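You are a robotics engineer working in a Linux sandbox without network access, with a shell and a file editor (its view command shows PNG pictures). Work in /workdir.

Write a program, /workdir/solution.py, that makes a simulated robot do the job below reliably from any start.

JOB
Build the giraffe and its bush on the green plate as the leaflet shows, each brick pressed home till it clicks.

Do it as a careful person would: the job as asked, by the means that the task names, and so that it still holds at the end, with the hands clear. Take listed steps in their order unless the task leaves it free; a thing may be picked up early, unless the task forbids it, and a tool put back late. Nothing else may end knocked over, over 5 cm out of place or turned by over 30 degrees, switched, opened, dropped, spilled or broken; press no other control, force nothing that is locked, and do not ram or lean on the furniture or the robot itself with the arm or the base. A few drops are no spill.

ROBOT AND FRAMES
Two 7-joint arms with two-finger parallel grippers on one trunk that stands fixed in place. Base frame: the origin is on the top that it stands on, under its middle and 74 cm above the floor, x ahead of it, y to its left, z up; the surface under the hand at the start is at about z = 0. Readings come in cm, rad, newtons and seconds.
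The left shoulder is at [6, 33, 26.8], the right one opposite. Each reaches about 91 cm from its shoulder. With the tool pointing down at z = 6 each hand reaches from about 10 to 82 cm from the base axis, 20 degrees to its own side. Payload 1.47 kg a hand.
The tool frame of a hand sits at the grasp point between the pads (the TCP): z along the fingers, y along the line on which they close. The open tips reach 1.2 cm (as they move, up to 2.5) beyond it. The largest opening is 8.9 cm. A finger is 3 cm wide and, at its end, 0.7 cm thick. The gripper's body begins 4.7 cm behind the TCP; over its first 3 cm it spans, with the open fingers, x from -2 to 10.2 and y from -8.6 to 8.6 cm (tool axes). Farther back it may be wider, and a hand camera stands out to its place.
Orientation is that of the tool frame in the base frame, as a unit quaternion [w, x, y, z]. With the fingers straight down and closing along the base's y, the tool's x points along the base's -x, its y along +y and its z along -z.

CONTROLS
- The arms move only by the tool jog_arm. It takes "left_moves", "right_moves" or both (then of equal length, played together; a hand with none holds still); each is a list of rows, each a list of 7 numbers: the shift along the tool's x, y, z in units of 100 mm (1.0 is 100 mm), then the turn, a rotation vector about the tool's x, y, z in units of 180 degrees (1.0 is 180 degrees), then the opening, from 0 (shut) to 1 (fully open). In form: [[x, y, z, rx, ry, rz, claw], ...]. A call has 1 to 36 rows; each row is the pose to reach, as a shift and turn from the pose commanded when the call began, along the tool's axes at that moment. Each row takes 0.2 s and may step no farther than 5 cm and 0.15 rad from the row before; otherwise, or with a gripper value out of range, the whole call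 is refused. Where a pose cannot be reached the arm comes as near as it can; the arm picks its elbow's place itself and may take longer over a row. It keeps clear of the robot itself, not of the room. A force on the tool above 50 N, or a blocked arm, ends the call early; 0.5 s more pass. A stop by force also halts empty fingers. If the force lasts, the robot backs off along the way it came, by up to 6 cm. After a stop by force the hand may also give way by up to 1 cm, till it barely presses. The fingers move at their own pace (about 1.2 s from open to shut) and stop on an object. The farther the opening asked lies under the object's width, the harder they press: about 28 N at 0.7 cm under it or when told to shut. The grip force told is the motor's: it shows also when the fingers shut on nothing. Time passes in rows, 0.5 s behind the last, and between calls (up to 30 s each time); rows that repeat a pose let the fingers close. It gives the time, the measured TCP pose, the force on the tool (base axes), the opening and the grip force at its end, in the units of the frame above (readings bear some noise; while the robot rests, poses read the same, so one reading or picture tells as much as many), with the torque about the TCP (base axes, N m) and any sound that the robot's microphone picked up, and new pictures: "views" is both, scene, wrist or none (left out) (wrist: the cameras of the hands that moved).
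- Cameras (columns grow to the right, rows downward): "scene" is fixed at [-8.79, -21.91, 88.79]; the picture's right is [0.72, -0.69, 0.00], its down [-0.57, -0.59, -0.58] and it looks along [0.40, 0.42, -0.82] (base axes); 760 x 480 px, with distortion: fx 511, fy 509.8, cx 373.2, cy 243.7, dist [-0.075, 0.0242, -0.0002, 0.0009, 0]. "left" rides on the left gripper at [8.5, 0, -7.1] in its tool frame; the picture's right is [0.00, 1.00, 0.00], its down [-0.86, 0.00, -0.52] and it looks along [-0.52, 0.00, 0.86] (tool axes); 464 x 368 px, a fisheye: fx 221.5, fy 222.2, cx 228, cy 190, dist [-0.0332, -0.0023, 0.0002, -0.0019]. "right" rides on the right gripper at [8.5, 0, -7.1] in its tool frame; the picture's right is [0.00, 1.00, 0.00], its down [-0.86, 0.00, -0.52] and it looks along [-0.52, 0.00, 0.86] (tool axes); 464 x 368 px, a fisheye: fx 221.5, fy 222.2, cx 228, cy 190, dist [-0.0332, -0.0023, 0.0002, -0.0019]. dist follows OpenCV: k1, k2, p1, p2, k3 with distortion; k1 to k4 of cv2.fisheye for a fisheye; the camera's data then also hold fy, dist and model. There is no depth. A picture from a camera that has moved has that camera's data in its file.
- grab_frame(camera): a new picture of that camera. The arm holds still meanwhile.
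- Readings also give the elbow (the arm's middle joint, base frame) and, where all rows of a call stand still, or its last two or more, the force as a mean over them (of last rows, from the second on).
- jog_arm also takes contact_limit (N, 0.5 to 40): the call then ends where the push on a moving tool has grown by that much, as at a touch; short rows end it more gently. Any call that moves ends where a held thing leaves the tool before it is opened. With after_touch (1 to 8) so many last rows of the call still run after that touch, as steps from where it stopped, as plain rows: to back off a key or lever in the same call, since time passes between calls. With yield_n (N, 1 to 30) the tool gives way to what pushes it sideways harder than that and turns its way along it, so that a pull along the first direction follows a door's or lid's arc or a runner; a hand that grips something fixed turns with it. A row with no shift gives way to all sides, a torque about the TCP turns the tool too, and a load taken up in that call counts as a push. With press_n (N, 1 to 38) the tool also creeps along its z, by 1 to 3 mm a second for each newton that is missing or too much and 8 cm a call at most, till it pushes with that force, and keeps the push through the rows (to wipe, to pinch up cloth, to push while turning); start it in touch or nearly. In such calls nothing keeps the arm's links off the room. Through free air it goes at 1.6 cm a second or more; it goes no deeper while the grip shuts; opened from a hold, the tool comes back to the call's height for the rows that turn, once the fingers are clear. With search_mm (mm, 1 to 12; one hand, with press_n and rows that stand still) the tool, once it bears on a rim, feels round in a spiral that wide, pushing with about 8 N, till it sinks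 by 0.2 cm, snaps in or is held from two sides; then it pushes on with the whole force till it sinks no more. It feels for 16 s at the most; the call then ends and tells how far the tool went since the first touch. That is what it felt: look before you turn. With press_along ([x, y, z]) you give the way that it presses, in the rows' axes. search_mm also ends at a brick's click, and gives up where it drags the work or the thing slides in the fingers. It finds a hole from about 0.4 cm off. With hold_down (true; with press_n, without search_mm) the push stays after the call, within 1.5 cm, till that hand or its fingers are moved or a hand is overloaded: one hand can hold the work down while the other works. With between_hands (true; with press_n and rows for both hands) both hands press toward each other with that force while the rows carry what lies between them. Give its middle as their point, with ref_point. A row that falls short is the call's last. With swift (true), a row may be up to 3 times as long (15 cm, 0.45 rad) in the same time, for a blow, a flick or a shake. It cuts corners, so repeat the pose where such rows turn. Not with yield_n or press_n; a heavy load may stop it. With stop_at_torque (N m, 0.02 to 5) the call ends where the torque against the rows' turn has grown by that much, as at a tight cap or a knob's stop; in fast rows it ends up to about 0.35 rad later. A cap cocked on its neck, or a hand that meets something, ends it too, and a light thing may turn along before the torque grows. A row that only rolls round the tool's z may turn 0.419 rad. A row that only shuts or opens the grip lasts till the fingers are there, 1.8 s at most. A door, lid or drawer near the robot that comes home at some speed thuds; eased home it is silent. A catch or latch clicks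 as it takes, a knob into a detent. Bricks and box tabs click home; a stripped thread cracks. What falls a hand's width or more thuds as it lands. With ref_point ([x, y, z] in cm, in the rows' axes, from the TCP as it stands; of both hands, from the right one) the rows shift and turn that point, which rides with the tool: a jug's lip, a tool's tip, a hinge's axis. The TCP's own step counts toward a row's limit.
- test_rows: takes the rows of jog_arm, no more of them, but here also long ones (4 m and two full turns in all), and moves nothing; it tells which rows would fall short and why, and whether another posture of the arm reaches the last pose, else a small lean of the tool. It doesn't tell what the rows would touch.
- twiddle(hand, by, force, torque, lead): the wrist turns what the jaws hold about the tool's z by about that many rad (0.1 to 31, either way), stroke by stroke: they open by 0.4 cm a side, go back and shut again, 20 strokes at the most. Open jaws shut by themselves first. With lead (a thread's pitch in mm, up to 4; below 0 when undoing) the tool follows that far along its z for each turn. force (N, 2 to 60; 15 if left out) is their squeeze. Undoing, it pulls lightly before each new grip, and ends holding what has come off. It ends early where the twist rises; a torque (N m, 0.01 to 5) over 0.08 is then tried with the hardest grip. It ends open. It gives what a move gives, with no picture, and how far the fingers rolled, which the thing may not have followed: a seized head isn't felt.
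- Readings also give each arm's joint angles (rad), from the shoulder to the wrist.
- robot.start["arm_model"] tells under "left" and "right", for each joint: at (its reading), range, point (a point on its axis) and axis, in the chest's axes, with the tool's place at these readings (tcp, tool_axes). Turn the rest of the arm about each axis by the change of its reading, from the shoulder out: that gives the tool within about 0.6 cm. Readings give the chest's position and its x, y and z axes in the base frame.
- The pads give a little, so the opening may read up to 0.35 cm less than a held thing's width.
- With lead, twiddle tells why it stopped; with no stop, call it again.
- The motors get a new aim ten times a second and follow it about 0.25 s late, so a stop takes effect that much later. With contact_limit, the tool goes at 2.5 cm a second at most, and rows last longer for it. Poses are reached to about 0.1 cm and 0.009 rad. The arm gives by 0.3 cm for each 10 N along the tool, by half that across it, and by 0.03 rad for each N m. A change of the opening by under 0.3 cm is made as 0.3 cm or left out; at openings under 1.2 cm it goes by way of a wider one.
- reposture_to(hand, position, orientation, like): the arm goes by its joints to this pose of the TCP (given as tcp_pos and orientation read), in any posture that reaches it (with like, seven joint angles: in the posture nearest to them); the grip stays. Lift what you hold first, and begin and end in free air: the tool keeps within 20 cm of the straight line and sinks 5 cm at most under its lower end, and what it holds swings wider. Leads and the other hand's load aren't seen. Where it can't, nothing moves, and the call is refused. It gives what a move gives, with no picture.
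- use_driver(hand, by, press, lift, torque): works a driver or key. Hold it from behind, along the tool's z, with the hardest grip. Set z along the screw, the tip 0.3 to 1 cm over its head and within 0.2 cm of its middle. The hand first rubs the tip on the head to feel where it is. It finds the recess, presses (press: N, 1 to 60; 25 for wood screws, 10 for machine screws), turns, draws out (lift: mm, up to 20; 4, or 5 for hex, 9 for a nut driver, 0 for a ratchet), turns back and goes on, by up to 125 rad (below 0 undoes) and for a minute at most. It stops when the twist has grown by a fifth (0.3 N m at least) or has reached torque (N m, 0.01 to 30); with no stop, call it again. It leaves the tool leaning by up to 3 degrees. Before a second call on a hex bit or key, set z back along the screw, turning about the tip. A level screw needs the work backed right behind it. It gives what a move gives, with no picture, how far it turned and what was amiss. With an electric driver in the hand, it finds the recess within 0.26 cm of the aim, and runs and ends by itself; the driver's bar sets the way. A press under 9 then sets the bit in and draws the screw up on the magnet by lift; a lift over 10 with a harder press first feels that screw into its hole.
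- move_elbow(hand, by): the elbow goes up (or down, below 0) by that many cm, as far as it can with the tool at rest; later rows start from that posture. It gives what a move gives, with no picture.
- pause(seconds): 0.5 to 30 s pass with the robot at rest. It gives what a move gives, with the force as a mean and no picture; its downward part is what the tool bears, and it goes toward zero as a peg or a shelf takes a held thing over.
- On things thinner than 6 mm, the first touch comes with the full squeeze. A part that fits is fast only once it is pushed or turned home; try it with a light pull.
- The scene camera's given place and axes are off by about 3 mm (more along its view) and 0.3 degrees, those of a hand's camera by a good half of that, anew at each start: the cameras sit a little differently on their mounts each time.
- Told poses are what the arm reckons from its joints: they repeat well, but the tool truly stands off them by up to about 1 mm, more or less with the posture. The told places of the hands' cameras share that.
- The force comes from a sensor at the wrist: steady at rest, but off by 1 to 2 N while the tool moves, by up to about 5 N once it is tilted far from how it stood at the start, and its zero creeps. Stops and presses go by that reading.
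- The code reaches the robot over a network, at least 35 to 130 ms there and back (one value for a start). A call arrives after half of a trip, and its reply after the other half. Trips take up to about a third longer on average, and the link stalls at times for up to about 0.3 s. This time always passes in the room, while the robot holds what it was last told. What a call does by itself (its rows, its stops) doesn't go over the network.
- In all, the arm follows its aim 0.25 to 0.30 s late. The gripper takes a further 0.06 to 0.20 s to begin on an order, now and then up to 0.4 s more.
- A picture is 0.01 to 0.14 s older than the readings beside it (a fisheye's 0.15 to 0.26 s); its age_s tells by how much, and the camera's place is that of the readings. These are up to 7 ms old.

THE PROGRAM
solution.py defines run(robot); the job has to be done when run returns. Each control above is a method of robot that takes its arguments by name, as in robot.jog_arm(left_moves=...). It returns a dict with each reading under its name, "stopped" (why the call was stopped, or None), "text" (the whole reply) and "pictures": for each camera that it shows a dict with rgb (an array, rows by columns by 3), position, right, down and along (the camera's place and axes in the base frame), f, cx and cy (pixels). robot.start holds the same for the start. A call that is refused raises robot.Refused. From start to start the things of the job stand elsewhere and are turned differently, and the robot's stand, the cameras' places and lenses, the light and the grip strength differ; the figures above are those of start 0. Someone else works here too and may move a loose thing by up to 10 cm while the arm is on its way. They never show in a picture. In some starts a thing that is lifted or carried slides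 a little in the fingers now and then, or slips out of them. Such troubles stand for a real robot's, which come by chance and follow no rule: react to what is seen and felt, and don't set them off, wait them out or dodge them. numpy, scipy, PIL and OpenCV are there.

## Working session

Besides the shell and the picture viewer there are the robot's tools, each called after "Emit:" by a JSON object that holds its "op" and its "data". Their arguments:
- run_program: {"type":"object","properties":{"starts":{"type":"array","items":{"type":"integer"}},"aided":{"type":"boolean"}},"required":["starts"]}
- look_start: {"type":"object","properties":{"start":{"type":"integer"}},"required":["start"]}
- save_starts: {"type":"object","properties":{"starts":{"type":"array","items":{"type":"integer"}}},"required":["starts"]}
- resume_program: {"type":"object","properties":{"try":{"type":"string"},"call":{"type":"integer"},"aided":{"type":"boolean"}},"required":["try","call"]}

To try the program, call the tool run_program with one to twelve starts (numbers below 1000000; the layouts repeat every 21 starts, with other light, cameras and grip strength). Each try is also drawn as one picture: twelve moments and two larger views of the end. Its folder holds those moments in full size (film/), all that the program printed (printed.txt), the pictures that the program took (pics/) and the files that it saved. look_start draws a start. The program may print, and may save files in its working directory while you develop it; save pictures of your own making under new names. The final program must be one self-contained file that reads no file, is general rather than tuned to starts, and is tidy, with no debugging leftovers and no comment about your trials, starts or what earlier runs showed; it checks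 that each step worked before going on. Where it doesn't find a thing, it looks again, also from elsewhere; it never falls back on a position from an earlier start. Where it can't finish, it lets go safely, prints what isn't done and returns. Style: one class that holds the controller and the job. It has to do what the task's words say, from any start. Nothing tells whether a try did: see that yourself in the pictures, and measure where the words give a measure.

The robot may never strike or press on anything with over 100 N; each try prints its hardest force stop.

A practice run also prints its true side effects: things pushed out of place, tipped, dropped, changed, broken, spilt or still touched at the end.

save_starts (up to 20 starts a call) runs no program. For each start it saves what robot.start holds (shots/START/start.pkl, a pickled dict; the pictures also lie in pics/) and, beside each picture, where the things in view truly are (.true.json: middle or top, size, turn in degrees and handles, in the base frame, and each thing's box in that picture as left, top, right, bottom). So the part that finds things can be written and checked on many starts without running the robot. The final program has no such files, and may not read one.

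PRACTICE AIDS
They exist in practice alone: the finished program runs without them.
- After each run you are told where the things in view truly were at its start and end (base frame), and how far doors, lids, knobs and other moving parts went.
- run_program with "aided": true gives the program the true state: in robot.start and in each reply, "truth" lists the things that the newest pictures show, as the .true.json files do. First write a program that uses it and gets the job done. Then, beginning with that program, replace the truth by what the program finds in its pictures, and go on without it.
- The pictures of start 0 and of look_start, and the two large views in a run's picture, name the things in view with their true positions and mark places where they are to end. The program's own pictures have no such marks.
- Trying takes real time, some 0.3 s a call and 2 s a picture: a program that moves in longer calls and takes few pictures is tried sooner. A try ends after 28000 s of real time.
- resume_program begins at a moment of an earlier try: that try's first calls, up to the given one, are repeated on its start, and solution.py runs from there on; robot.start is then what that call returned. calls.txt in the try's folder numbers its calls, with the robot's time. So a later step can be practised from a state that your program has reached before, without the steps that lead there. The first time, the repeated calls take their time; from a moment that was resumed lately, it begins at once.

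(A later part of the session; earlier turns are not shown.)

```bash
cd /workdir; cat src/50_plan.py
```

```text
    # ---------------------------------------------------------------- planning

    def grasp_pose(self, brick, heading, pitch=0.0, shift=0.0, low=0.62):
        """The tool pose with the pads on a brick, shifted along heading, their lowest corner that far over its foot."""
        frame = self.pose(turn=[0, 0, heading])
        points = self.within(frame, self.carry(brick.pose, brick.shape.outline))
        least, most = points.min(0), points.max(0)
        height = max(least[2], most[2] - 3.9) + low + 0.7 * np.cos(pitch) + PAD * abs(np.sin(pitch))
        middle = self.carry(frame, [(least[0] + most[0]) / 2 + shift, (least[1] + most[1]) / 2, height])
        return self.pose(middle) @ self.attitude(heading, pitch) @ self.pose([0, 0, 0.7 - self.reach(brick.shape)])

    def reach(self, shape):
        """How far the finger tips reach beyond the TCP with such a brick between them."""
        return self.tip(2 * shape.half.min())

    def bites(self, shape, hold):
        """Whether both pads meet a brick, held like that, where it is widest."""
        own = self.carry(hold, shape.skin)
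        on_pad = (np.abs(own[:, 0]) < 1.2) & (own[:, 2] < self.reach(shape) - 0.3)
        slack = 0.3 if shape.kind.form == "box" or shape is not shape.kind and shape.kind.form == "slope" else 0.06
        return on_pad.sum() > 3 and np.ptp(own[on_pad, 1]) > np.ptp(own[:, 1]) - slack

    def landing(self, shape, hold):
        """How to set down a brick that is held like that.

        Gives the fingers' pitch, how far the brick is then from being on its feet, and how far it has to drop.
        """
        ups = np.vstack([shape.ups, [0, 0, 1]]) @ hold[:3, :3].T
        pitches = np.clip(np.arctan2(ups[:, 0], -ups[:, 2]), *PITCH_RANGE)
        leans = np.arccos(np.minimum(1, ups[:, 0] * np.sin(pitches) - ups[:, 2] * np.cos(pitches)))
        leans[-1] += 1.2
        pitch = pitches[leans.argmin()]
        foot = (self.carry(hold, shape.outline) @ [np.sin(pitch), 0, -np.cos(pitch)]).min()
        return pitch, leans.min(), max(0.0, foot + self.reach(shape) * np.cos(pitch) + PAD * abs(np.sin(pitch)) + 0.15)

    def square_headings(self, brick):
        """The headings at which the pads lie flat on a brick's sides."""
        count = 24 if brick.shape.name == "1x1 round" else max(2, brick.shape.twins)
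        if brick.shape is not brick.shape.kind:
            count = 12 if brick.shape.form == "round" else 4
        return self.yaw(brick.pose) + np.arange(count) * 2 * np.pi / count

    def strain(self, hand, pose):
        """What a pose costs the arm; infinite where it is plainly out of reach."""
        _, bearing, _, twist = self.stance(hand, pose)[:4]
        wrist = np.linalg.norm((self.carry(pose, [0, 0, -27]) - SHOULDERS[hand])[:2])
        across = np.hypot(pose[0, 3] - SHOULDERS[hand][0], pose[1, 3] + SHOULDERS[hand][1])
        if abs(twist) > MAX_TWIST or abs(bearing) > 1.75 or not 19 < wrist < 67 or across < 19:
            return np.inf
        for other, failed in self.failed:
            if other == hand and np.abs(pose - failed)[:3, 3].max() < 0.8 and np.abs(pose - failed)[:3, :3].max() < 0.14:
                return np.inf
        return 0.6 * abs(twist) + 1.5 * max(0, 22.5 - wrist) + 0.4 * max(0, wrist - 52) + 8 * max(0, abs(twist) - 2.5)

    def effort(self, hand, pose):
        """What it costs to bring a hand to a pose."""
        if hand != self.hand:
            return 22.0
        start, end = self.present_stance(hand), self.stance(hand, pose)
        apart = np.hypot(*(self.tool()[:2, 3] - pose[:2, 3]))
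        return 0.05 * apart + 0.6 * abs(end[3] - start[3]) + 3 * (apart > 3 or abs(end[3] - start[3]) > 0.3)

    def grasp(self, hand, brick, pose, points, cost=0.0):
        """The grasp of a brick from that tool pose, with its cost; None if the hand has no room for it."""
        cost += self.strain(hand, pose)
        if cost == np.inf or self.clearance([pose], self.hand_boxes(2 * brick.shape.half.min()), points) < 0.1:
            return None
        hold = np.linalg.inv(pose) @ brick.pose
        own = self.carry(hold, brick.shape.skin)
        span = 2 * np.abs(own[np.abs(own[:, 0]) < 2.2, 1]).max()
        for slack, tightness in ((1.5, 0), (1.0, 1), (0.6, 3)):
            way, gap = [pose, self.raised(pose, 1.5), self.raised(pose, 4)], span + slack
            room = self.clearance(way, self.hand_boxes(gap), points) if gap < FULL_GAP else 0
            if room > 0.15:
                cost += tightness + self.effort(hand, pose) + 6 * max(0, 0.6 - room)
                return Record(hand=hand, brick=brick, pose=pose, hold=hold, gap=gap, cost=cost, seat=None, slide=None)
        return None

    def support(self, slot):
        """The middle of the studs that bear a slot's brick, on the plate."""
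        studs = np.vstack([self.carry(place, shape.studs) for shape, place in self.model()])
        local = self.within(slot.place, studs)
        return studs[(np.abs(local[:, :2]) < slot.shape.half).all(1) & (np.abs(local[:, 2]) < 1)].mean(0)

    def seats(self, hand, slot, hold):
        """The costs and tool poses that bring a brick held like that into a slot, the best first."""
        points, boxes = self.obstacles(), self.hand_boxes(2 * slot.shape.half[1] + 0.7)
        seats, support = [], self.carry(self.plate, self.support(slot))
        for twin in range(slot.shape.twins):
            place = self.spun(slot.place, twin * 2 * np.pi / slot.shape.twins)
            seat = self.plate @ place @ np.linalg.inv(hold)
            cost = self.strain(hand, seat) + 3 * np.hypot(*(seat[:3, 3] - support)[:2])
            if slot.shape.name == "1x1 round" and self.clearance([seat], self.hand_boxes(2 * slot.shape.half[1]), points) < 0.15:
                continue
            if cost < np.inf and self.clearance([self.raised(seat, z) for z in (0.3, 2, PLACE_HOVER)], boxes, points) > 0.2:
                turn = abs(self.stance(hand, seat)[3] - self.present_stance(hand)[3])
                seats.append(Record(cost=cost + 0.3 * turn, tool=seat, place=place))
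        return sorted(seats, key=lambda seat: seat.cost)

    def direct_grasps(self, slot, bricks):
        """The grasps from which a brick can go straight into the slot."""
        for hand, brick in product(SIDES, [brick for brick in bricks if brick.shape is slot.shape]):
            points, shifts = self.obstacles(but=brick), (0, -0.8, 0.8) if slot.shape.name in ("1x1 round", "2x3") else [0]
            for heading, shift in product(self.square_headings(brick), shifts):
                grasp = self.grasp(hand, brick, self.grasp_pose(brick, heading, shift=shift), points)
                if grasp and len(brick.shape.studs) == 1:
                    grasp.hold = self.spun(grasp.hold, heading - self.yaw(brick.pose))
                for seat in self.seats(hand, slot, grasp.hold) if grasp else []:
                    yield Record(**{**vars(grasp), "cost": grasp.cost + seat.cost, "seat": seat.tool})

    def leaning_poses(self, brick, heading):
        """Costs and tool poses, the best first, in which the pads hold a brick from that heading."""
        shape, found = brick.shape, []
        for (pitch, shift), low in product(LEANS, [0.3] if shape is shape.kind else [0.2, 0.7, 1.2]):
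            pose = self.grasp_pose(brick, heading, pitch, shift, low if pitch or shape is not shape.kind else 0.62)
            hold = np.linalg.inv(pose) @ brick.pose
            if self.bites(shape, hold):
                _, lean, drop = self.landing(shape, hold)
                found.append((5 * abs(pitch) + 1.5 * abs(shift) + (16 * lean + 5 * drop) / shape.kind.half[1], pose))
        return sorted(found, key=lambda entry: entry[0])

    def rough_grasps(self, bricks, steps=None):
        """The grasps, also leaning or askew, that serve to set a brick down somewhere handier."""
        for brick, hand in product(bricks, sorted(SIDES, key=lambda hand: hand != self.hand)):
            radius, bearing = self.stance(hand, brick.pose)[:2]
            if radius > 72:
                continue
            square = self.square_headings(brick)[::3 if brick.shape is self.shapes["1x1 round"] else 1]
            askew = bearing + np.radians([0, -20, 20, -40, 40]) if brick.shape is brick.shape.kind else []
            points = self.obstacles(brick, steps)
            for heading in [*square, *askew]:
                off = 0 if brick.shape.form == "round" else np.abs(self.wrap(square - heading)).min()
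                grasps = (self.grasp(hand, brick, pose, points, 16 + cost + 9 * off + 10 * (off > 0.65))
                          for cost, pose in self.leaning_poses(brick, heading))
                yield from islice(filter(None, grasps), 3)

    def room(self, shape, pose, points):
        """The level distance from a shape's footprint to the nearest of these points that is near the table."""
        local = self.within(pose, points[points[:, 2] < 3.5])
        return np.linalg.norm(np.maximum(np.abs(local[:, :2]) - shape.half, 0), axis=1).min()

    def is_inside(self, place, margin=0.0):
        """Whether a place lies among those where things were found, so that there is table."""
        return cv2.pointPolygonTest(cv2.convexHull(np.float32(self.table)), tuple(map(float, place[:2])), True) > -margin

    def drags(self, spots, slide, points, beyond):
        """The ways, the handiest first, to put the shut finger tips on one of these spots and slide it.

        The hand has to clear points at the start, and beyond at the end.
        """
        boxes, found = self.hand_boxes(0.0), []
        for hand, spot, (twist, pitch, roll) in product(SIDES, spots, DRAG_LEANS):
            bearing, edge = self.stance(hand, self.pose(spot))[1], [-1.4 * np.sign(pitch), 0.7 * np.sign(roll), self.tip(0)]
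            pose = self.pose(spot) @ self.attitude(bearing + twist, pitch, roll) @ self.pose(np.negative(edge))
            cost = max(self.strain(hand, pose), self.strain(hand, slide @ pose)) + 22 * (hand != self.hand)
            if cost < np.inf and min(self.clearance([self.raised(pose, 0.5)], boxes, points),
                                     self.clearance([self.raised(slide @ pose, 0.5)], boxes, beyond)) > 0.2:
                cost += 4 * abs(pitch) + 4 * abs(roll) + 0.3 * np.linalg.norm(spot - np.mean(spots, axis=0))
                found.append(Record(hand=hand, pose=pose, gap=0.0, cost=cost, seat=None, slide=slide))
        return sorted(found, key=lambda drag: drag.cost)

    def brick_drags(self, bricks):
        """For each brick, the best way to slide it over free table to where it is easier to take."""
        for brick in (brick for brick in bricks if self.carry(brick.pose, brick.shape.outline)[:, 2].min() < 0.3):
            shape, points, slides = brick.shape, self.obstacles(but=brick), []

            def ease(pose):
                return min(self.room(shape, pose, points), 2.0) + min(17, *(self.stance(hand, pose)[0] for hand in SIDES))

            for length, angle in product((3, 4.5, 6, 7.5, 9), np.arange(24) * np.pi / 12):
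                way = [self.pose(share * length * np.array([np.cos(angle), np.sin(angle), 0])) for share in (0.4, 0.7, 1)]
                if (self.is_inside((way[-1] @ brick.pose)[:3, 3], 2.0) and self.is_on_table(way[-1] @ brick.pose)
                        and all(self.room(shape, slide @ brick.pose, points) > 0.1 for slide in way)):
                    slides.append((ease(way[-1] @ brick.pose) - ease(brick.pose) - 0.15 * length, way[-1]))
            spot = self.carry(brick.pose, shape.studs.mean(0) if shape is shape.kind else [0, 0, shape.top])
            for gain, slide in sorted(slides, key=lambda entry: -entry[0])[:4]:
                drags = self.drags([spot], slide, points, points) if gain > 0.5 else []
                if drags:
                    yield Record(**vars(drags[0]), brick=brick)
                    break

    def plan_move(self, bricks):
        """The best way to move one of these bricks somewhere handier or, failing that, one of their neighbours."""
        neighbours = [other for other in self.bricks if all(other is not brick for brick in bricks)
                      and any(np.linalg.norm(other.pose[:3, 3] - brick.pose[:3, 3]) < 9 for brick in bricks)]
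        for moves in (self.rough_grasps(bricks), self.brick_drags(bricks), self.rough_grasps(neighbours)):
            move = min(moves, default=None, key=lambda move: move.cost)
            if move:
                return move
        return None

    def plan_grasp(self, slot, bricks, detours):
        """How to get one of these bricks: directly, or by way of a better place."""
        direct = min(self.direct_grasps(slot, bricks), default=None, key=lambda grasp: grasp.cost)
        if direct is None:
            return self.plan_move(bricks)
        rough = self.rough_grasps(bricks) if direct.cost > 16 + 10 * detours else []
        return min(direct, *rough, direct, key=lambda grasp: grasp.cost + 10 * detours * (grasp.seat is None))

    def free_spots(self):
        """Tool poses that set the held brick down with room round it, the handiest first."""
        points, shape = self.obstacles(steps=len(self.slots)), self.held.shape
        size, spots = np.linalg.norm(shape.kind.half) + 1.5 * (shape is not shape.kind), []
        for place in product(np.arange(8, 50, 1.5), np.arange(-60, 60, 1.5)):
            if self.is_inside(place, 1.0):
                apart = np.linalg.norm(points[:, :2] - place, axis=1) - size
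                room = (apart - np.clip(points[:, 2] - 2, 0, 6)).min()
                radius = min(np.linalg.norm(place - shoulder[:2]) for shoulder in SHOULDERS.values())
                if room > 0.5 and radius > 21:
                    spots.append((0.06 * np.linalg.norm(place - self.tool()[:2, 3]) + 2 * max(0, 3 - room)
                                  + 0.5 * max(0, 25 - radius), place))
        pitch, _, drop = self.landing(shape, self.held.pose)
        boxes = self.hand_boxes(self.reply[self.hand + "_finger_gap"] + 1.5)
        for (_, place), twist in product(sorted(spots)[:80], (0, 0.8, -0.8, 1.6, -1.6, 2.3, -2.3)):
            tool = self.attitude(self.stance(self.hand, self.pose([*place, 0]))[1] + twist, pitch)
            outline = self.carry(tool @ self.held.pose, shape.outline)
            tool[:3, 3] = [*place - outline[:, :2].mean(0), 0.05 + drop - outline[:, 2].min()]
            if self.strain(self.hand, tool) < 6 and self.clearance([self.raised(tool, 0.4)], boxes, points) > 0.4:
                yield tool

    def is_handy(self, spot):
        """Whether the held brick, set down from there, could go straight into the next slot, if that is for its kind."""
        brick, slot = Record(shape=self.held.shape, pose=self.flat(spot @ self.held.pose)), self.slots[len(self.built)]
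        return slot.shape is not brick.shape or any(
            grasp.cost - self.effort(grasp.hand, grasp.pose) < 10 for grasp in self.direct_grasps(slot, [brick]))
```

```bash
cd /workdir; sed -n 1,270p src/60_job.py
```

```text
    # ----------------------------------------------------------------- looking

    def look(self):
        """Takes in the working hand's picture; gives the model's fit in it, or None."""
        view = self.view(self.hand)
        scene = self.without(view, [(self.held.shape, view.tool @ self.held.pose)] if self.held else [])
        fit = self.find_model(scene)
        if fit and (self.plate is None or self.range(view, fit.pose) < 1.5 * view.eye[2, 3] + 4):
            self.plate = self.flat(fit.pose)
        if not self.held:
            self.note_bricks(scene)
        return fit

    def survey(self):
        """Looks over the whole table with both hands, from elsewhere than last time, and finds all things anew."""
        replies, radius = [], SURVEY_RADII[self.surveys % len(SURVEY_RADII)]
        self.surveys += 1
        for hand in sorted(SIDES, key=lambda hand: SIDES[hand] * self.tool(hand)[1, 3]):
            self.gaps[hand] = FULL_GAP
            stance = self.present_stance(hand)
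            for bearing in (-1.0, -0.4, 0.3, 1.0):
                goal = np.array([radius, bearing * SIDES[hand], SURVEY_HEIGHT, 0, 0, 0])
                risen = np.r_[stance[:2], max(stance[2], SURVEY_HEIGHT), stance[3:]]
                self.move(hand, self.sweep(hand, [stance, risen, goal]), picture=True)
                replies.append((hand, self.reply))
                stance = self.present_stance(hand)
            self.move(hand, self.straight(self.tool(hand), self.parking(hand), 3.5))
            if self.surveys == 1:
                self.calibrate(hand, [reply for _, reply in replies[-4:]])
        views = [self.make_view(reply, hand) for hand, reply in replies]
        self.bricks, self.leaflet = [], self.find_leaflet(views)
        fits = [(fit.score - 0.01 * self.range(view, fit.pose), fit.pose)
                for view, fit in zip(views, map(self.find_model, views)) if fit]
        if not fits or self.leaflet is None:
            raise RuntimeError("the plate or the leaflet is not to be seen")
        self.plate = self.flat(max(fits, key=lambda fit: fit[0])[1])
        if not self.built:
            self.plate = max(self.plate, self.spun(self.plate, np.pi), key=lambda plate: min(
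                np.linalg.norm(self.carry(plate, [3.2, 1.6, 0]) - shoulder) for shoulder in SHOULDERS.values()))
        self.hand = min(SIDES, key=lambda hand: np.linalg.norm(self.plate[:3, 3] - SHOULDERS[hand]))
        for view in views:
            self.note_bricks(view)
        places = [brick.pose[:2, 3] for brick in self.bricks if brick.seen > 1]
        self.table = np.vstack([self.table, *places, self.carry(self.plate, self.shapes["plate"].corners)[:, :2]])

    def look_at(self, place, heights):
        """Looks at a place from the first of these heights over it to which a hand finds a way; gives the model's fit."""
        hands = sorted(SIDES, key=lambda hand: np.linalg.norm(place - SHOULDERS[hand]) - 15 * (hand == self.hand))
        for hand, height, twist in product([self.hand] if self.held else hands, heights, (0, 1.2, -1.2, 2.3, -2.3)):
            radius, bearing = self.stance(hand, self.pose(place))[:2]
            goal = self.stance_pose(hand, np.clip(radius, 22, 62), bearing, min(place[2] + height, 36), twist)
            if self.strain(hand, goal) < np.inf and self.travel(hand, goal):
                return self.look()
        return None

    def look_for_model(self):
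        """Finds the model in the hand's picture or, failing that, from high above."""
        if self.look() is None and self.look_at(self.plate[:3, 3], (SURVEY_HEIGHT,)) is None:
            self.leaflet = None
            raise RuntimeError("the plate is not where it was")

    def search(self, kind):
        """Looks, pausing after each look, wherever a missing brick may be: where it fell, round the model, everywhere."""
        for _ in range(2):
            if kind in self.upset:
                around = self.ring(self.plate[:3, 3], 10, 4)[:, :3]
                for place in [self.upset[kind], *around]:
                    self.look_at(place, (24, 30, 35))
                    yield True
            self.upset.setdefault(kind, self.plate[:3, 3])
            self.survey()
            yield True

    def find_bricks(self, colour, shape, count=1):
        """The loose bricks of a kind, the surest first; while there are too few, looks closer and then farther."""
        visited, search = [], self.search((colour, shape.name))
        while True:
            alike = sorted((brick for brick in self.bricks if brick.colour == colour),
                           key=lambda brick: -brick.merit - 9 * brick.trusted)
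            doubtful = [brick for brick in alike if (brick.range > 26 or brick.trusted and brick.seen < 2)
                        and all(np.linalg.norm(brick.pose[:3, 3] - place) > 2 for place in visited)]
            fitting = [brick for brick in alike if brick.shape.kind is shape
                       and (brick.seen > 1 if brick.trusted else all(brick is not other for other in doubtful))]
            if len(fitting) >= count:
                return fitting
            if len(visited) >= 12 or (colour, shape.name) in self.upset:
                doubtful = [brick for brick in doubtful if not brick.trusted or brick.seen < 2][:12 - len(visited)]
            if doubtful:
                brick = min(doubtful, key=lambda brick: brick.merit - (brick.shape.kind is shape))
                visited.append(brick.pose[:3, 3])
                self.look_at(brick.pose[:3, 3], (30,) if brick.trusted and brick.seen < 2 else (12, 20, 30))
            elif next(search, False):
                visited = []
            else:
                return fitting

    def fit_held(self, view):
        """Measures where between the pads the brick sits, and how far it has slid down in them."""
        shape, last, fits = self.held.shape, self.held.pose, []
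        turn = self.pose(-last[:3, 3]) @ last
        spread = [0.2, 0.03, 2e-3, 1e-3, 1e-3, 0.1 if shape.name == "2x2 round" else 1e-3]
        for slid in (0,) if self.held.felt else (0, 0.25, 0.5, 0.75):
            fit = self.fit(view, view.tool @ self.pose(last[:3, 3] + [0, 0, slid]),
                           lambda pose: self.visible_edges(view, pose, [(shape, turn)], [], view.clear), spread)
            pose = np.linalg.inv(view.tool) @ fit.pose @ turn
            fits.append((fit.score + 0.06 * (slid == 0) - 0.4 * abs(pose[0, 3] - last[0, 3]), pose))
        score, self.held.pose = max(fits, key=lambda fit: fit[0])
        self.held.score = score
        if score < 0.33 or self.held.pose[2, 3] > self.reach(shape) + LAYER - 0.45:
            raise RuntimeError("the brick has slid in the fingers")

    # ------------------------------------------------------ taking and placing

    def approach(self, plan):
        """Brings a hand over the move that plan gives, till a picture from there confirms that move; gives it, or None."""
        for _ in range(20):
            move = plan()
            if move is None:
                break
            self.use(move.hand)
            self.gaps[self.hand] = move.gap
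            shift, turn = self.between(self.tool(), self.raised(move.pose, PICK_HOVER))
            if np.linalg.norm(shift) < 2.5 and np.linalg.norm(turn) < 0.3 and move.brick.clock >= self.reply["clock"]:
                return move
            if self.hover(self.hand, move.pose, PICK_HOVER):
                self.look()
                if move.brick.clock < self.reply["clock"] and any(brick is move.brick for brick in self.bricks):
                    self.failed.append((self.hand, move.pose))
                    move.brick.seen = 1
        return None

    def relocate(self, move):
        """Carries or slides a brick to somewhere handier."""
        if move.slide is None:
            self.take(move)
            self.set_down()
        else:
            self.handled = move.brick.colour, move.brick.shape.name
            self.drag(move)
            move.brick.pose = move.slide @ move.brick.pose
            self.forget([move.brick])
            self.upset[self.handled] = move.brick.pose[:3, 3]
            self.look()

    def fetch(self, slot):
        """Gets a brick for the slot into a hand, held so that it can go there."""
        for detours in range(8):
            self.gather()
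            move = self.approach(lambda: self.plan_grasp(slot, self.find_bricks(slot.colour, slot.shape), detours))
            if move is None:
                break
            if move.seat is not None:
                self.take(move)
                return
            self.relocate(move)
        self.failed = []
        raise RuntimeError(f"no {slot.colour} {slot.shape.name} brick is to be found or got at")

    def off_their_feet(self, colour, shape):
        """Those of the bricks of a kind that are still needed which do not stand upright on the table."""
        count = sum(slot.colour == colour and slot.shape is shape for slot in self.slots[len(self.built):])
        return [brick for brick in self.find_bricks(colour, shape, count)[:count] if brick.shape is not shape]

    def gather(self):
        """Finds the bricks that may have fallen and stands them on their feet again."""
        for colour, name in list(self.upset):
            fallen = []

            def plan():
                fallen[:] = self.off_their_feet(colour, self.shapes[name])
                return self.plan_move(fallen)

            for move in islice(iter(lambda: self.approach(plan), None), 8):
                self.relocate(move)
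            if not fallen:
                del self.upset[colour, name]
        doubted = [brick for brick in self.bricks if not brick.trusted and all(brick.colour != kind[0] for kind in self.upset)]
        for brick in doubted:
            brick.trusted, brick.seen, brick.clock = True, 2 if brick.merit > 1.7 else 1, -1
        self.forget([brick for brick in doubted if brick.shape is not brick.shape.kind])

    def hemmed_in(self):
        """The loose bricks that the growing model will put out of reach before their turn comes."""
        for brick in self.bricks:
            turn = max((step for step, slot in enumerate(self.slots)
                        if slot.colour == brick.colour and slot.shape is brick.shape), default=0)
            if turn > len(self.built) and brick.trusted and brick.seen > 1 and np.linalg.norm((brick.pose - self.plate)[:3, 3]) < 17:
                if len(list(islice(self.rough_grasps([brick], turn), 5))) < 5:
                    yield brick

    def clear_site(self):
        """Moves such bricks away while there is room to take them."""
        def plan():
            return min(self.rough_grasps(list(self.hemmed_in())), default=None, key=lambda grasp: grasp.cost)

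        for move in islice(iter(lambda: self.approach(plan), None), 3):
            self.relocate(move)

    def take(self, grasp):
        """Goes down to a brick, grips it and lifts it."""
        brick, self.handled = grasp.brick, (grasp.brick.colour, grasp.brick.shape.name)
        self.failed.append((self.hand, grasp.pose))
        self.go(self.raised(grasp.pose, 2.4), 1.5)
        self.go(grasp.pose, 0.5, contact_limit=8)
        self.forget([brick])
        gap, width = self.set_gap(0), 2 * brick.shape.half.min()
        if gap < width - 0.45 or (gap > width + 0.12 and grasp.seat is not None):
            self.set_gap(grasp.gap)
            raise RuntimeError("the fingers did not close on the brick's sides")
        hold = np.linalg.inv(self.tool()) @ grasp.pose @ grasp.hold
        if grasp.seat is not None:
            hold = self.pose([hold[0, 3], 0, hold[2, 3]], Rotation.from_matrix(grasp.hold[:3, :3]).as_rotvec())
        self.held = Record(colour=brick.colour, shape=brick.shape, pose=hold, origin=grasp.pose, felt=False)
        self.go(self.raised(self.tool(), PICK_HOVER))
        self.failed.pop()

    def let_go(self, gap, rise=PICK_HOVER):
        """Opens the fingers and rises, ending with a picture."""
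        self.held = None
        self.set_gap(min(gap, FULL_GAP))
        self.go(self.raised(self.tool(), rise), 1.5, picture=True)

    def set_down(self):
        """Puts the held brick on a free spot or, failing that, back where it was."""
        held, gap, spots = self.held, self.reply[self.hand + "_finger_gap"], list(islice(self.free_spots(), 40))
        for spot in chain(islice(filter(self.is_handy, spots), 6), spots[:12], [held.origin]):
            if self.hover(self.hand, spot, PICK_HOVER, picture=False):
                self.go(self.raised(spot, 1.4))
                self.jog(self.hand, self.straight(self.tool(), self.raised(spot, -0.4), 0.15), contact_limit=4)
                pose = self.flat(spot @ held.pose)
                if (held.colour, held.shape.name) in self.upset:
                    self.upset[held.colour, held.shape.name] = pose[:3, 3]
                else:
                    self.bricks.append(Record(colour=held.colour, shape=held.shape, pose=pose, merit=0, seen=2,
                                              trusted=True, range=99, clock=-1))
                self.let_go(gap + 1.5)
                self.look()
                return
        raise RuntimeError("there is no free spot to set the brick down")

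    def drag(self, move):
        """Slides a thing over the table, with the shut finger tips pressed on it."""
        self.failed.append((self.hand, move.pose))
        self.go(self.raised(move.pose, 2.4), 1.5)
        self.go(self.raised(move.pose, 0.5), 0.5, contact_limit=6)
        start, push = self.tool(), DRAG_FORCE + self.reply[self.hand + "_force"][2]
        self.jog(self.hand, [start] * 6 + self.straight(start, move.slide @ start, 0.7),
                 press_n=float(np.clip(push, 2, 12)), press_along=[*map(float, -start[2, :3])])
        self.aims[self.hand] = self.tool()
        self.go(self.raised(self.tool(), 1.5), 0.75)
        self.let_go(4.0, PICK_HOVER - 1.5)

    def aim(self, place):
        """The tool pose that seats the held brick at a place on the plate, from one picture of both."""
        self.fit_held(self.view(self.hand))
        fit = self.look()
        if fit is None:
            return None
        return self.pose(self.carry(fit.pose, place[:3, 3]), [0, 0, self.yaw(fit.pose @ place)]) @ np.linalg.inv(self.held.pose)

    def hover_over(self, slot):
        """Brings the held brick over its slot, wherever the plate is now; gives the place and the seat."""
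        for _ in range(5):
            seat = next((seat for seat in self.seats(self.hand, slot, self.held.pose)
                         if self.hover(self.hand, seat.tool, PLACE_HOVER)), None)
            if seat is None:
                raise RuntimeError("the brick cannot go to its place as it is held")
            tool = self.aim(seat.place)
            if tool is None:
```

```bash
cd /workdir; sed -n 271,600p src/60_job.py; cat dev_tail.py; cat e8.py; cat h.py; cat ed.py
```

```text
                if self.look_at(self.plate[:3, 3], (SURVEY_HEIGHT,)) is None:
                    self.leaflet = None
                    break
            elif np.linalg.norm(tool[:3, 3] - seat.tool[:3, 3]) < 1.2:
                return seat.place, tool
        raise RuntimeError("the plate is not where it was")

    def aside(self, slot):
        """A small shift away from the bricks that stand beside a slot."""
        away = np.zeros(3)
        for other in self.built:
            apart = slot.place[:3, 3] - other.place[:3, 3]
            if abs(apart[2]) < 0.5 and np.linalg.norm(apart) < 2.1 * slot.shape.half[0]:
                away += apart / np.linalg.norm(apart)
        return self.pose(self.plate[:3, :3] @ away * 0.25)

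    def line_up(self, place, seat):
        """Corrects by sight, just over the studs, till the brick stands true over its place."""
        for _ in range(4):
            self.go(self.raised(seat, PLACE_NEAR), 0.5, picture=True)
            last, seat = seat, self.aim(place)
            shift, turn = self.between(last, last if seat is None else seat)
            if seat is None or np.linalg.norm(shift) > 0.8:
                break
            if np.linalg.norm(shift[:2]) < 0.15 and np.linalg.norm(turn) < 0.015:
                return seat
        raise RuntimeError("the brick does not come to stand over its place")

    def inward(self, tool):
        """The level direction from a tool pose to the working hand's shoulder."""
        return np.r_[(SHOULDERS[self.hand] - tool[:3, 3])[:2] / self.stance(self.hand, tool)[0], 0]

    def touch(self, level):
        """Comes down from free air to about that tool pose; gives the height at which it meets something."""
        self.rest = np.array(self.reply[self.hand + "_force"])
        for heights in ((0.35, 0.1, -0.12), (-0.24,), (-0.36,), (-0.5,), (-0.7,)):
            self.jog(self.hand, [self.raised(level, height) for height in heights])
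            if self.load()[2] > 1.6:
                return self.tool()[2, 3]
        raise RuntimeError("there is nothing where the hand is to press")

    def rub(self, level):
        """Rubs the brick lightly to and fro on the studs, so that it drops into their lead-in."""
        depths = np.linspace(0.04, 0.22, len(RUB))
        lean = ARM_LEAN * self.inward(level) - [0, 0, 1]
        self.jog(self.hand, [self.raised(level, 0.2)] * 2 + [self.pose(depth * lean) @ level @ self.pose([*shift, 0])
                                                            for shift, depth in zip(RUB, depths)])

    def press(self, most):
        """Presses straight down till it clicks or the force is at its most; gives how far the hand sank.

        The arm gives outward under the push, so each step leans inward and also
        yields to the sideways force that is left. At the end the push is taken off.
        """
        hand, clicks, start = self.hand, self.clicks, self.tool()
        self.trace = []
        for _ in range(16):
            force, off = self.load(), (self.tool() - start)[:3, 3]
            self.trace.append((*force, *off, self.clicks - clicks))
            if self.clicks > clicks or force[2] > most or off[2] < -0.8:
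                break
            depth = 0.25 if force[2] < most - 5 else 0.12
            step = np.r_[0.012 * force[:2] - 0.6 * off[:2], -depth] + ARM_LEAN * depth * self.inward(start)
            self.jog(hand, self.straight(self.aims[hand], self.pose(step) @ self.aims[hand], 0.14))
        self.jog(hand, self.straight(self.aims[hand], self.tool(), 0.5))
        return start[2, 3] - self.tool()[2, 3]

    def tamp(self, slot):
        """Lets go of a brick that has found the studs and presses it with the finger tips over its supports.

        Gives how far it sank.
        """
        grip, clicks, sunk = self.tool(), self.clicks, {}
        self.let_go(2 * slot.shape.half[1] + 0.8, 3.0)
        spots = [slot.shape.studs.mean(0) if slot.shape.form == "slope" else self.within(slot.place, self.support(slot))]
        if slot.shape.name == "2x6":
            spots = [[0, 0], [-2 * PITCH, 0], [2 * PITCH, 0]]
        reach = self.tip(self.set_gap(0))
        for force, (number, spot) in product(TAMP_FORCES, enumerate(spots)):
            if self.clicks == clicks:
                level = grip.copy()
                level[:3, 3] = self.carry(self.plate @ slot.place, [*spot[:2], LAYER + STUD_HEIGHT + reach + 0.2])
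                self.go(self.raised(level, 0.8), 1.0)
                self.touch(level)
                sunk[number] = sunk.get(number, 0) + self.press(force)
                self.go(self.raised(level, 0.8))
        self.set_gap(2 * slot.shape.half[1] + 0.8)
        return max(sunk.values(), default=0.0)

    def find_studs(self, place, seat):
        """Sets the held brick into the lead-in of its studs; gives the tool's height on top of them.

        A first touch beside the place tells how high the brick stands on top of
        the studs, and with that how deep it sits in the fingers.
        """
        seat = self.line_up(place, seat)
        top = self.touch(self.pose(self.plate[:3, 1] * 0.22 + [0, 0, ON_STUDS]) @ seat)
        self.held.felt = True
        lower = np.clip(top - seat[2, 3] - ON_STUDS, -0.4, 0.4)
        if abs(lower) > 0.08:
            self.held.pose = self.pose([-0.6 * lower, 0, lower]) @ self.held.pose
            seat = self.line_up(place, seat @ self.pose([0.6 * lower, 0, -lower]))
        for offset in SEARCH:
            self.rub(self.pose([0, 0, top - seat[2, 3]]) @ seat @ self.pose([*offset, 0]))
            if self.tool()[2, 3] < top - 0.05:
                return top
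            top = max(top, self.tool()[2, 3])
            seat = self.line_up(place, seat)
        raise RuntimeError("the brick does not find the studs")

    def holds_fast(self, grip):
        """Grips a brick on the model again and pulls lightly; whether the model comes up with it."""
        self.go(self.raised(grip, 3.0))
        self.go(grip, 0.5, contact_limit=8)
        self.set_gap(0)
        self.go(self.raised(grip, 0.8), 0.4, picture=True)
        view = self.view(self.hand)
        resting, lifted = (self.model_fit(view, self.pose([0, 0, height]) @ self.plate, (4, 2.5, 1.5)) for height in (0, 0.75))
        if lifted.score > resting.score:
            self.go(self.raised(grip, 0.05), 0.4)
        return lifted.score > resting.score

    def place(self, slot):
        """Presses the held brick home in its slot."""
        place, seat = self.hover_over(slot)
        aside, clicks, gap = self.aside(slot), self.clicks, 2 * slot.shape.half[1] + 0.8
        above, near = aside @ self.raised(seat, PLACE_HOVER - 0.5), aside @ self.raised(seat, PLACE_NEAR)
        self.move(self.hand, self.straight(self.tool(), above, 1) + self.straight(above, near, 0.5), contact_limit=6)
        top = self.find_studs(place, seat)
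        if self.clicks == clicks:
            self.press(HELD_FORCE)
        held, grip = self.held, self.tool()
        if self.clicks == clicks and top - grip[2, 3] + self.tamp(slot) < 0.3 and self.clicks == clicks:
            if not self.holds_fast(grip):
                self.held = held
                raise RuntimeError("the brick does not go home")
        self.built.append(slot)
        self.handled = None
        self.let_go(gap, PLACE_HOVER + 1 if self.held else 4.0)
        self.look()

    def is_workable(self, plate, margin):
        """Whether one hand or the other can bring every brick that is left to its slot on a plate at that pose."""
        points, boxes = self.obstacles(steps=-1), self.hand_boxes(4.0)
        for slot in self.slots[len(self.built):]:
            place, twins = plate @ slot.place, max(2, slot.shape.twins)
            seats = [self.pose(place[:3, 3] + [0, 0, 3.1]) @ self.attitude(self.yaw(place) + turn * 2 * np.pi / twins)
                     for turn in range(twins)]
            if min(self.stance(hand, place)[0] for hand in SIDES) < 21.7 + margin or not any(
                    self.strain(hand, seat) < 5 and self.clearance([seat], boxes, points) > 0.3
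                    for hand, seat in product(SIDES, seats)):
                return False
        return True

    def plate_slides(self):
        """Slides of the plate, the shortest first, over free table to where it can be built on."""
        points, shape = self.obstacles(steps=-1), self.shapes["plate"]
        shifts = sorted((np.array([x, y, 0]) for x, y in product(np.arange(-15.0, 15.1, 1.5), repeat=2)), key=np.linalg.norm)
        for need, shift in product((1.5, 0.3), shifts[1:]):
            way = [self.pose(share * shift) @ self.plate for share in (1, 0.8, 0.6, 0.4, 0.2)]
            if (self.is_inside(way[0][:3, 3]) and self.room(shape, way[0], points) > need
                    and all(self.room(shape, plate, points) > 0.1 for plate in way[1:]) and self.is_workable(way[0], 1.3)):
                yield self.pose(shift)

    def plate_drags(self):
        """The ways to slide the plate there by its free studs."""
        spots = self.carry(self.plate, [[x, y, PLATE + STUD_HEIGHT] for x in (-4.8, -2.4, 0, 2.4, 4.8) for y in (-3.2, 0, 3.2)])
        for slide in islice(self.plate_slides(), 5):
            yield from self.drags(spots, slide, self.obstacles(), self.obstacles(steps=-1))

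    def shift_plate(self):
        """Slides the plate to where the hands can build on it."""
        for move in islice(self.plate_drags(), 4):
            self.use(move.hand)
            self.gaps[self.hand], plate = 0.0, self.plate
            if self.hover(self.hand, move.pose, PICK_HOVER):
                self.look_for_model()
                if np.abs(self.plate - plate).max() < 0.8:
                    self.drag(move)
                    self.plate = move.slide @ self.plate
                    self.look_for_model()
                return

    # ----------------------------------------------------------------- the job

    def recover(self, setbacks):
        """After a setback: rises, puts down what the hand still holds and looks again."""
        hand, tool = self.hand, self.tool()
        if self.handled:
            self.upset[self.handled], self.handled = tool[:3, 3] * [1, 1, 0], None
        if not self.held and self.gaps[hand] == 0:
            self.set_gap(3.0)
        self.aims[hand] = tool
        rise = np.clip(SURVEY_HEIGHT - tool[2, 3], 0, PICK_HOVER)
        self.jog(hand, self.straight(tool, self.raised(tool, rise), 1.5))
        self.aims[hand] = self.tool()
        self.look()
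        if self.held:
            self.set_down()
        if setbacks % 4 == 0:
            self.survey()

    def build_next(self):
        """Does the leaflet's next step."""
        if self.leaflet is None or self.plate is None:
            self.survey()
        self.gather()
        for _ in range(3):
            if not self.is_workable(self.plate, 0.0):
                self.shift_plate()
        self.clear_site()
        slot = self.slots[len(self.built)]
        self.fetch(slot)
        self.place(slot)

    def inspect(self):
        """Checks from above that the model stands as it was built."""
        if self.built and self.look_at(self.plate[:3, 3], (SURVEY_HEIGHT + 3,)) is None:
            raise RuntimeError("the model does not look as it should")

    def attempt(self, *actions):
        """Does one thing after another; False, with the reason printed, where one of them fails."""
        try:
            for action in actions:
                action()
        except (RuntimeError, self.robot.Refused) as setback:
            print(f"Setback with {len(self.built)} bricks built: {setback}")
            return False
        return True

    def run(self):
        setbacks = 0
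        while len(self.built) < len(self.slots) and setbacks < MAX_SETBACKS:
            recovery = [lambda: self.recover(setbacks)] if setbacks else []
            setbacks = 0 if self.attempt(*recovery, self.build_next) else setbacks + 1
        if setbacks:
            self.attempt(lambda: self.recover(1))
        self.attempt(self.inspect)
        self.attempt(self.park)
        for number, slot in list(enumerate(self.slots, 1))[len(self.built):]:
            print(f"Not built: brick {number}, the {slot.colour} {slot.shape.name}")
        if len(self.built) == len(self.slots):
            print("The giraffe and its bush are built.")


def run(robot):
    GiraffeBuilder(robot).run()


# ======================= development instrumentation =======================
import pickle, time, traceback
np.set_printoptions(precision=2, suppress=True, linewidth=200)
_LOG = []; _OUT = []; _CAP = [2300, 16]
def _say(*a): _OUT.append(' '.join(str(x) for x in a))
def _nm(s): return s.name if s is s.kind else s.name + '/%d' % [x is s for x in s.kind.fallen].index(True)
class _Robot:
    def __init__(s, r): s.r = r; s.start = r.start; s.Refused = r.Refused; s.n = 0; s.B = None
    def __getattr__(s, name):
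        def call(**kw):
            s.n += 1
            if s.B.reply['clock'] > _CAP[0] or sum(l.startswith('!!') for l in _OUT) > _CAP[1]: raise SystemError('dev cap')
            try: out = getattr(s.r, name)(**kw)
            except s.r.Refused as e: _say('  REFUSED', name, e); raise
            B = s.B
            if name == 'test_rows':
                if 'fall short' in out['text']: _say('  test:', out['text'][:150].replace('\n', ' | '))
                return out
            _LOG.append(dict(out, n=s.n, call=name, state=dict(hand=B.hand, plate=B.plate, built=len(B.built), leaflet=B.leaflet,
                        upset=dict(B.upset), failed=list(B.failed), table=B.table, held=B.held and (B.held.colour, _nm(B.held.shape), B.held.pose), mounts={h: m.copy() for h, m in B.mounts.items()},
                        bricks=[dict(vars(b), shape=_nm(b.shape)) for b in B.bricks])))
            extra = [l for l in out['text'].split('\n') if not l.startswith(('left_', 'right_', 'chest', 'clock', 'head', 'left joints', 'right joints')) and 'picture' not in l]
            h = B.hand or 'left'
            if out.get('stopped') or any('heard' in l and 'click' not in l for l in extra): _say(f'  #{s.n} t{out["clock"]}', out.get('stopped') and out['stopped'][:110], [l for l in extra if 'heard' in l], np.array(out[h+'_tcp_pos']), 'F', out[h+'_force'], 'gap', out[h+'_finger_gap'])
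            return out
        return call
def _wrap(name, before=None, after=None):
    f = getattr(GiraffeBuilder, name, None)
    if f is None: return
    def g(self, *a, **k):
        t = before and before(self, *a, **k)
        if t: _say(t)
        try: r = f(self, *a, **k)
        except (RuntimeError, LookupError) as e:
            if not getattr(e, 'said', 0): e.said = 1; _say(f'!! #{self.robot.n} {name}: {e!r}')
            raise
        if after:
            t = after(self, r, *a, **k)
            if t: _say(t)
        return r
    setattr(GiraffeBuilder, name, g)
def _st(B, h, p): s = B.stance(h, p); return f'r{s[0]:.0f} psi{np.degrees(s[3]):.0f} p{np.degrees(s[4]):.0f}' + (f' roll{np.degrees(s[5]):.0f}' if abs(s[5]) > .1 else '')
def _aim(B, r, place):
    if r is None: return '  aim: no model'
    sh, tu = B.between(B.tool(), r)
    return f'  #{B.robot.n} aim {sh} {np.degrees(tu)} held {B.held.pose[:3,3]} {getattr(B, "_sc", None)}'
def _fit(B, r, *a): B._sc = (round(float(getattr(B.held, 'score', 0)), 2), r and round(float(r.score), 2))
_wrap('find_model', after=_fit)
_wrap('survey', after=lambda B, r, *a: f'#{B.robot.n} survey plate {B.plate[:2,3]} {np.degrees(B.yaw(B.plate)):.0f} leaflet {B.leaflet[:2,3]} ' + str(sorted((b.colour[0]+b.shape.name+('?' if b.seen < 2 else '')) for b in B.bricks)))
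_wrap('fetch', before=lambda B, s: f'#{B.robot.n} t{B.reply["clock"]} cpu{time.process_time():.0f} STEP {len(B.built)} {s.colour} {s.shape.name}')
def _mv(B, g): return f'{g.hand} {g.brick.colour[0]}{_nm(g.brick.shape)} {g.brick.pose[:3,3]} tilt{np.arccos(min(1,g.brick.pose[2,2])):.1f} m{g.brick.merit:.2f} rg{g.brick.range:.0f} {_st(B, g.hand, g.pose)} gap{g.gap:.1f} cost{g.cost:.1f} ' + (f'DRAG{g.slide[:2,3]}' if g.slide is not None else 'ROUGH ' + str(np.array(B.landing(g.brick.shape, g.hold))) if g.seat is None else _st(B, g.hand, g.seat))
_wrap('approach', after=lambda B, g, *a: g and f'  #{B.robot.n} move ' + _mv(B, g))
_wrap('hover', after=lambda B, r, h, p, *a, **k: not r and f'  #{B.robot.n} nohover {h} {_st(B, h, p)} {p[:3,3]}')
_wrap('gather', before=lambda B: B.upset and f'  #{B.robot.n} gather {B.upset}')
_wrap('off_their_feet', after=lambda B, r, c, s: f'  #{B.robot.n} strays ' + str([(_nm(b.shape), b.pose[:3,3].round(1), round(float(b.merit),2), int(b.range)) for b in B.bricks if b.colour == c and not b.trusted]).replace('array',''))
_wrap('holds_fast', after=lambda B, r, *a: f'  #{B.robot.n} holds_fast {r}')
_wrap('aim', after=_aim)
_wrap('press', after=lambda B, r, f: f'  #{B.robot.n} press {f} -> clk {B.trace[-1][-1]} sunk {r:.2f} Fz {np.array(B.trace)[:,2].round(0)} z {np.array(B.trace)[:,5]} last {np.array(B.trace[-1])[3:5]} lat {np.hypot(*np.array(B.trace)[:,:2].T).max():.1f}')
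_wrap('touch', after=lambda B, r, l: f'  #{B.robot.n} touch {r-l[2,3]:.2f} F {B.load()}')
_wrap('rub', after=lambda B, r, l: f'  #{B.robot.n} rub dz {(B.tool()-l)[2,3]:.2f} rad {-(B.tool()-l)[:3,3]@B.inward(l):.2f} tan {np.cross((B.tool()-l)[:3,3],B.inward(l))[2]:.2f} F {B.load()}')
_wrap('shift_plate', before=lambda B: f'  #{B.robot.n} shift_plate from {B.plate[:2,3]} {np.degrees(B.yaw(B.plate)):.0f}', after=lambda B, r: f'  #{B.robot.n} shifted to {B.plate[:2,3]} {np.degrees(B.yaw(B.plate)):.0f}')
_wrap('tamp', before=lambda B, *a: f'  #{B.robot.n} tamp')
_wrap('recover', before=lambda B, *a: f'  #{B.robot.n} RECOVER')
_wrap('look_at', before=lambda B, p, h: f'  #{B.robot.n} look_at {p} {h}')
for _n in ('drag', 'inspect', 'take', 'set_down', 'find_studs', 'place', 'hover_over', 'line_up', 'travel', 'move', 'find_bricks', 'fit_held', 'jog', 'look_for_model'): _wrap(_n)
_wrap('set_down', before=lambda B, *a: f'  #{B.robot.n} set_down')
def print(*a, _p=print):
    if not str(a[0]).startswith('Setback'): _p(*a)
def run(robot):
    R = _Robot(robot); B = R.B = GiraffeBuilder(R)
    try: globals().get('_experiment', GiraffeBuilder.run)(B)
    except Exception: _say(traceback.format_exc()[-400:])
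    _say(f'END built {len(B.built)} calls {R.n} t {B.reply["clock"]} cpu {time.process_time():.0f}')
    print(_OUT[-1], 'setbacks', sum(l.startswith('!!') for l in _OUT))
    open('trace.txt', 'w').write('\n'.join(_OUT) + '\n'); pickle.dump(_LOG, open('log.pkl', 'wb'))

def _experiment(B):
    _CAP[:] = 1100, 25
    B.survey(); rng = np.random.default_rng(int(B.plate[0,3]*100)); h = B.hand
    def spot():
        pts = B.obstacles(); P = np.array([p for p in product(np.arange(12,45,1.),np.arange(-50,60,1.)) if B.is_inside(p,-2) and 25<np.hypot(*(p-SHOULDERS[h][:2]))<45])
        return max(P, key=lambda p: np.linalg.norm(pts[:,:2]-p,axis=1).min())
    if abs(B.plate[1,3]-20.5) < 0.15:
        p = spot(); r, be = B.stance(h, B.pose([*p,0]))[:2]
        for pitch, tw in ((0,0),(-0.3,0),(-0.5,0),(0.5,1.6),(0.8,1.6),(1.0,1.6),(1.0,-1.6),(0.9,2.3)):
            B.gaps[h] = 1.6; g = B.stance_pose(h, r, be, B.tip(1.6)*np.cos(pitch)+1.6*abs(np.sin(pitch)), tw, pitch)
            if not B.hover(h, g, 4, picture=False): print('no', pitch, tw); continue
            B.go(B.pose([0,0,0.3])@g); f0 = B.reply[h+'_force'][2]
            for z in np.arange(0.2,-1.0,-0.1):
                B.jog(h, [B.pose([0,0,z])@g]*2)
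                if B.reply[h+'_force'][2]-f0 > 1.5: break
            print('corner', pitch, tw, 'box corner z at touch', round(B.tool()[2,3]-g[2,3],2), 'F0', f0, 'F', B.reply[h+'_force'][2]); B.aims[h]=B.tool(); B.go(B.raised(g,4))
    def until(*acts):
        for k in range(4):
            if B.attempt(*([lambda: B.recover(k)] if k else []), *acts): return True
        return False
    near = [b for b in B.bricks if b.shape.form == 'slope' and B.stance(h, b.pose)[0] < 11.5]
    for b in near:
        at = b.pose[:3,3]
        def get():
            nonlocal at
            for _ in range(3):
                B.gather()
                m = B.approach(lambda: B.plan_move([min((b for b in B.bricks if b.colour == 'yellow'), key=lambda b: np.linalg.norm(b.pose[:3,3]-at))]))
                B.relocate(m)
                if m.slide is None: break
                at = (m.slide @ m.brick.pose)[:3,3]
        _say('NEAR'); print('near-base slope', until(get))
    kinds = [('brown','1x1 round'),('yellow','2x2'),('lime','2x2 round'),('yellow','2x2 slope'),('brown','1x1 round'),('orange','2x2'),('yellow','2x3 slope'),('brown','2x2'),('yellow','2x3'),('yellow','2x6')]
    for i in np.roll(np.arange(10), -rng.integers(10))[:7]:
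        c, k = kinds[i]; _say(f'DROP {c} {k} t{B.reply["clock"]}')
        def drop():
            B.gather()
            m = B.approach(lambda: min(B.rough_grasps([b for b in B.find_bricks(c, B.shapes[k]) if b.shape is b.shape.kind]), key=lambda g: g.cost, default=None))
            if m is None: raise RuntimeError('none')
            B.take(m); hh = B.hand; p = spot() if rng.random() < 0.65 else B.plate[:2,3] + rng.uniform(-4,4,2)
            r, be = B.stance(hh, B.pose([*p,0]))[:2]
            for tw in (1.5,-1.5,2.4,-2.4,0):
                if B.travel(hh, B.stance_pose(hh, r, be, rng.uniform(6,8), tw, rng.uniform(0.6,1.0), rng.choice([0,0.5,-0.5])), picture=False): break
            B.held = None; B.set_gap(6.0)
        if not until(drop): print(c, k, 'no drop'); continue
        n0, t0 = len(_OUT), B.reply['clock']; ok = until(lambda: B.recover(1), B.gather) and not B.upset
        print(c, k, ok, f'{B.reply["clock"]-t0:.0f}s', [l.split('move ')[1].split(' [')[0].split(' ',1)[1] for l in _OUT[n0:] if ' move ' in l and '!!' not in l], sum(l.startswith('!!') for l in _OUT[n0:]))
    B.attempt(B.inspect); B.attempt(B.park)
import pickle,glob,time,sys
exec(''.join(open(f).read() for f in sorted(glob.glob('src/[0-7]*.py'))))
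np.set_printoptions(precision=3,suppress=True,linewidth=200)
_S0=pickle.load(open('shots/0/start.pkl','rb'))
def builder(): return GiraffeBuilder(Record(start=_S0))
def load(f):
    L=pickle.load(open(f,'rb')); B=builder()
    R=[(r,h) for i,r in enumerate(L[1:],1) for h in ('left','right') if h in r['pictures'] and np.linalg.norm(np.subtract(r[h+'_tcp_pos'],L[i-1][h+'_tcp_pos']))>.5]
    for h in ('left','right'):
        W=[r for r,k in R if k==h and r[h+'_finger_gap']>8][:4]
        if W: B.calibrate(h,W)
    V=[]
    for r,h in R: V.append(B.make_view(r,h)); V[-1].truth=r.get('truth'); V[-1].rgb=r['pictures'][h]['rgb']
    return B,V
def overlay(B,v,P,size=520,pad=8,box=None,r=20):
    uv=B.project(v,P); c=(uv.max(0)+uv.min(0))/2; w=(uv.max(0)-uv.min(0)).max()+2*pad
    if box: c=np.array(box[:2]);w=box[2]
    k=size/w; M=np.array([[k,0,size/2-k*c[0]],[0,k,size/2-k*c[1]]])
    im=cv2.warpAffine(v.rgb[...,::-1].astype(np.uint8),M,(size,size),flags=cv2.INTER_CUBIC)
    for p in uv: cv2.circle(im,tuple(np.int32((M@[*p,1])*16)),r,(255,0,255),-1,cv2.LINE_AA,4)
    return im
def sheet(ims,n,name='v/a.png'):
    ims=ims+[ims[0]*0]*(-len(ims)%n); cv2.imwrite(name,np.vstack([np.hstack(ims[i:i+n]) for i in range(0,len(ims),n)]))
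def bgr(v): return v.rgb[...,::-1].astype(np.uint8).copy()
def outline(im,m,c=(255,0,255)):
    cv2.drawContours(im,cv2.findContours(m.astype(np.uint8),cv2.RETR_LIST,cv2.CHAIN_APPROX_NONE)[0],-1,c,1); return im

from truthlib import layout
def kind(n):
    c='lime' if 'light' in n else n.split()[0]
    k='plate' if 'plate' in n else ('2x2 round' if c=='lime' else '1x1 round') if 'round' in n else {'two':'2x2','three':'2x3','six':'2x6'}[n.split()[1].split('-')[2]]+(' slope' if 'slope' in n else '')
    return c,k
def tpose(B,t): return B.pose([*t['centre'][:2],t['foot_top_z'][0]],[0,0,np.radians(t['yaw'])])
def startview(s):
    r=pickle.load(open(f'shots/{s}/start.pkl','rb')); B=builder(); B.calibrate('right',[r]); v=B.make_view(r,'right'); v.truth=layout(s); return B,v
def lastrun(s=None,k=-1): return sorted(glob.glob('runs/*_start%s'%('*' if s is None else s)))[k]
def getlog(d): return pickle.load(open(d+'/log.pkl','rb'))
def restore(r):
    B=builder(); S=r['state']; B.reply=r; B.hand=S['hand']; B.plate=S['plate']; B.built=B.slots[:S['built']]; B.leaflet=S['leaflet']; B.mounts=S['mounts']
    B.bricks=[Record(**dict(b,shape=shp(B,b['shape']),trusted=b.get('trusted',True))) for b in S['bricks']]
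    B.held=S['held'] and Record(colour=S['held'][0],shape=shp(B,S['held'][1]),pose=S['held'][2],felt=False); B.upset=dict(S.get('upset',{})); B.failed=list(S.get('failed',[])); B.table=S.get('table',B.table); return B
def shp(B,n): return B.shapes[n] if '/' not in n else B.shapes[n.split('/')[0]].fallen[int(n.split('/')[1])]
def at(L,n): return next(r for r in L if r['n']>=n)
def pview(B,r,h=None):
    h=h or B.hand; v=B.make_view(r,h); v.rgb=r['pictures'][h]['rgb']; v.truth=r.get('truth'); return v
import glob
def rep(a,b,n=1):
    hits=[f for f in glob.glob('/workdir/src/*.py') if a in open(f).read()]
    assert len(hits)==1,(hits,a[:70]); s=open(hits[0]).read(); assert n is None or s.count(a)==n,(s.count(a),a[:70]); open(hits[0],'w').write(s.replace(a,b))
def meth(name,new):
    import re
    for f in glob.glob('/workdir/src/*.py'):
        s=open(f).read(); m=re.search(r'(    @staticmethod\n)?    def '+name+r'\(.*?(?=\n    (?:@|def |# -)|\n\ndef |\Z)',s,re.S)
        if m: open(f,'w').write(s[:m.start()]+(new.strip('\n')+'\n' if new else '')+s[m.end()+(0 if new else 1):]); return
    raise KeyError(name)
```

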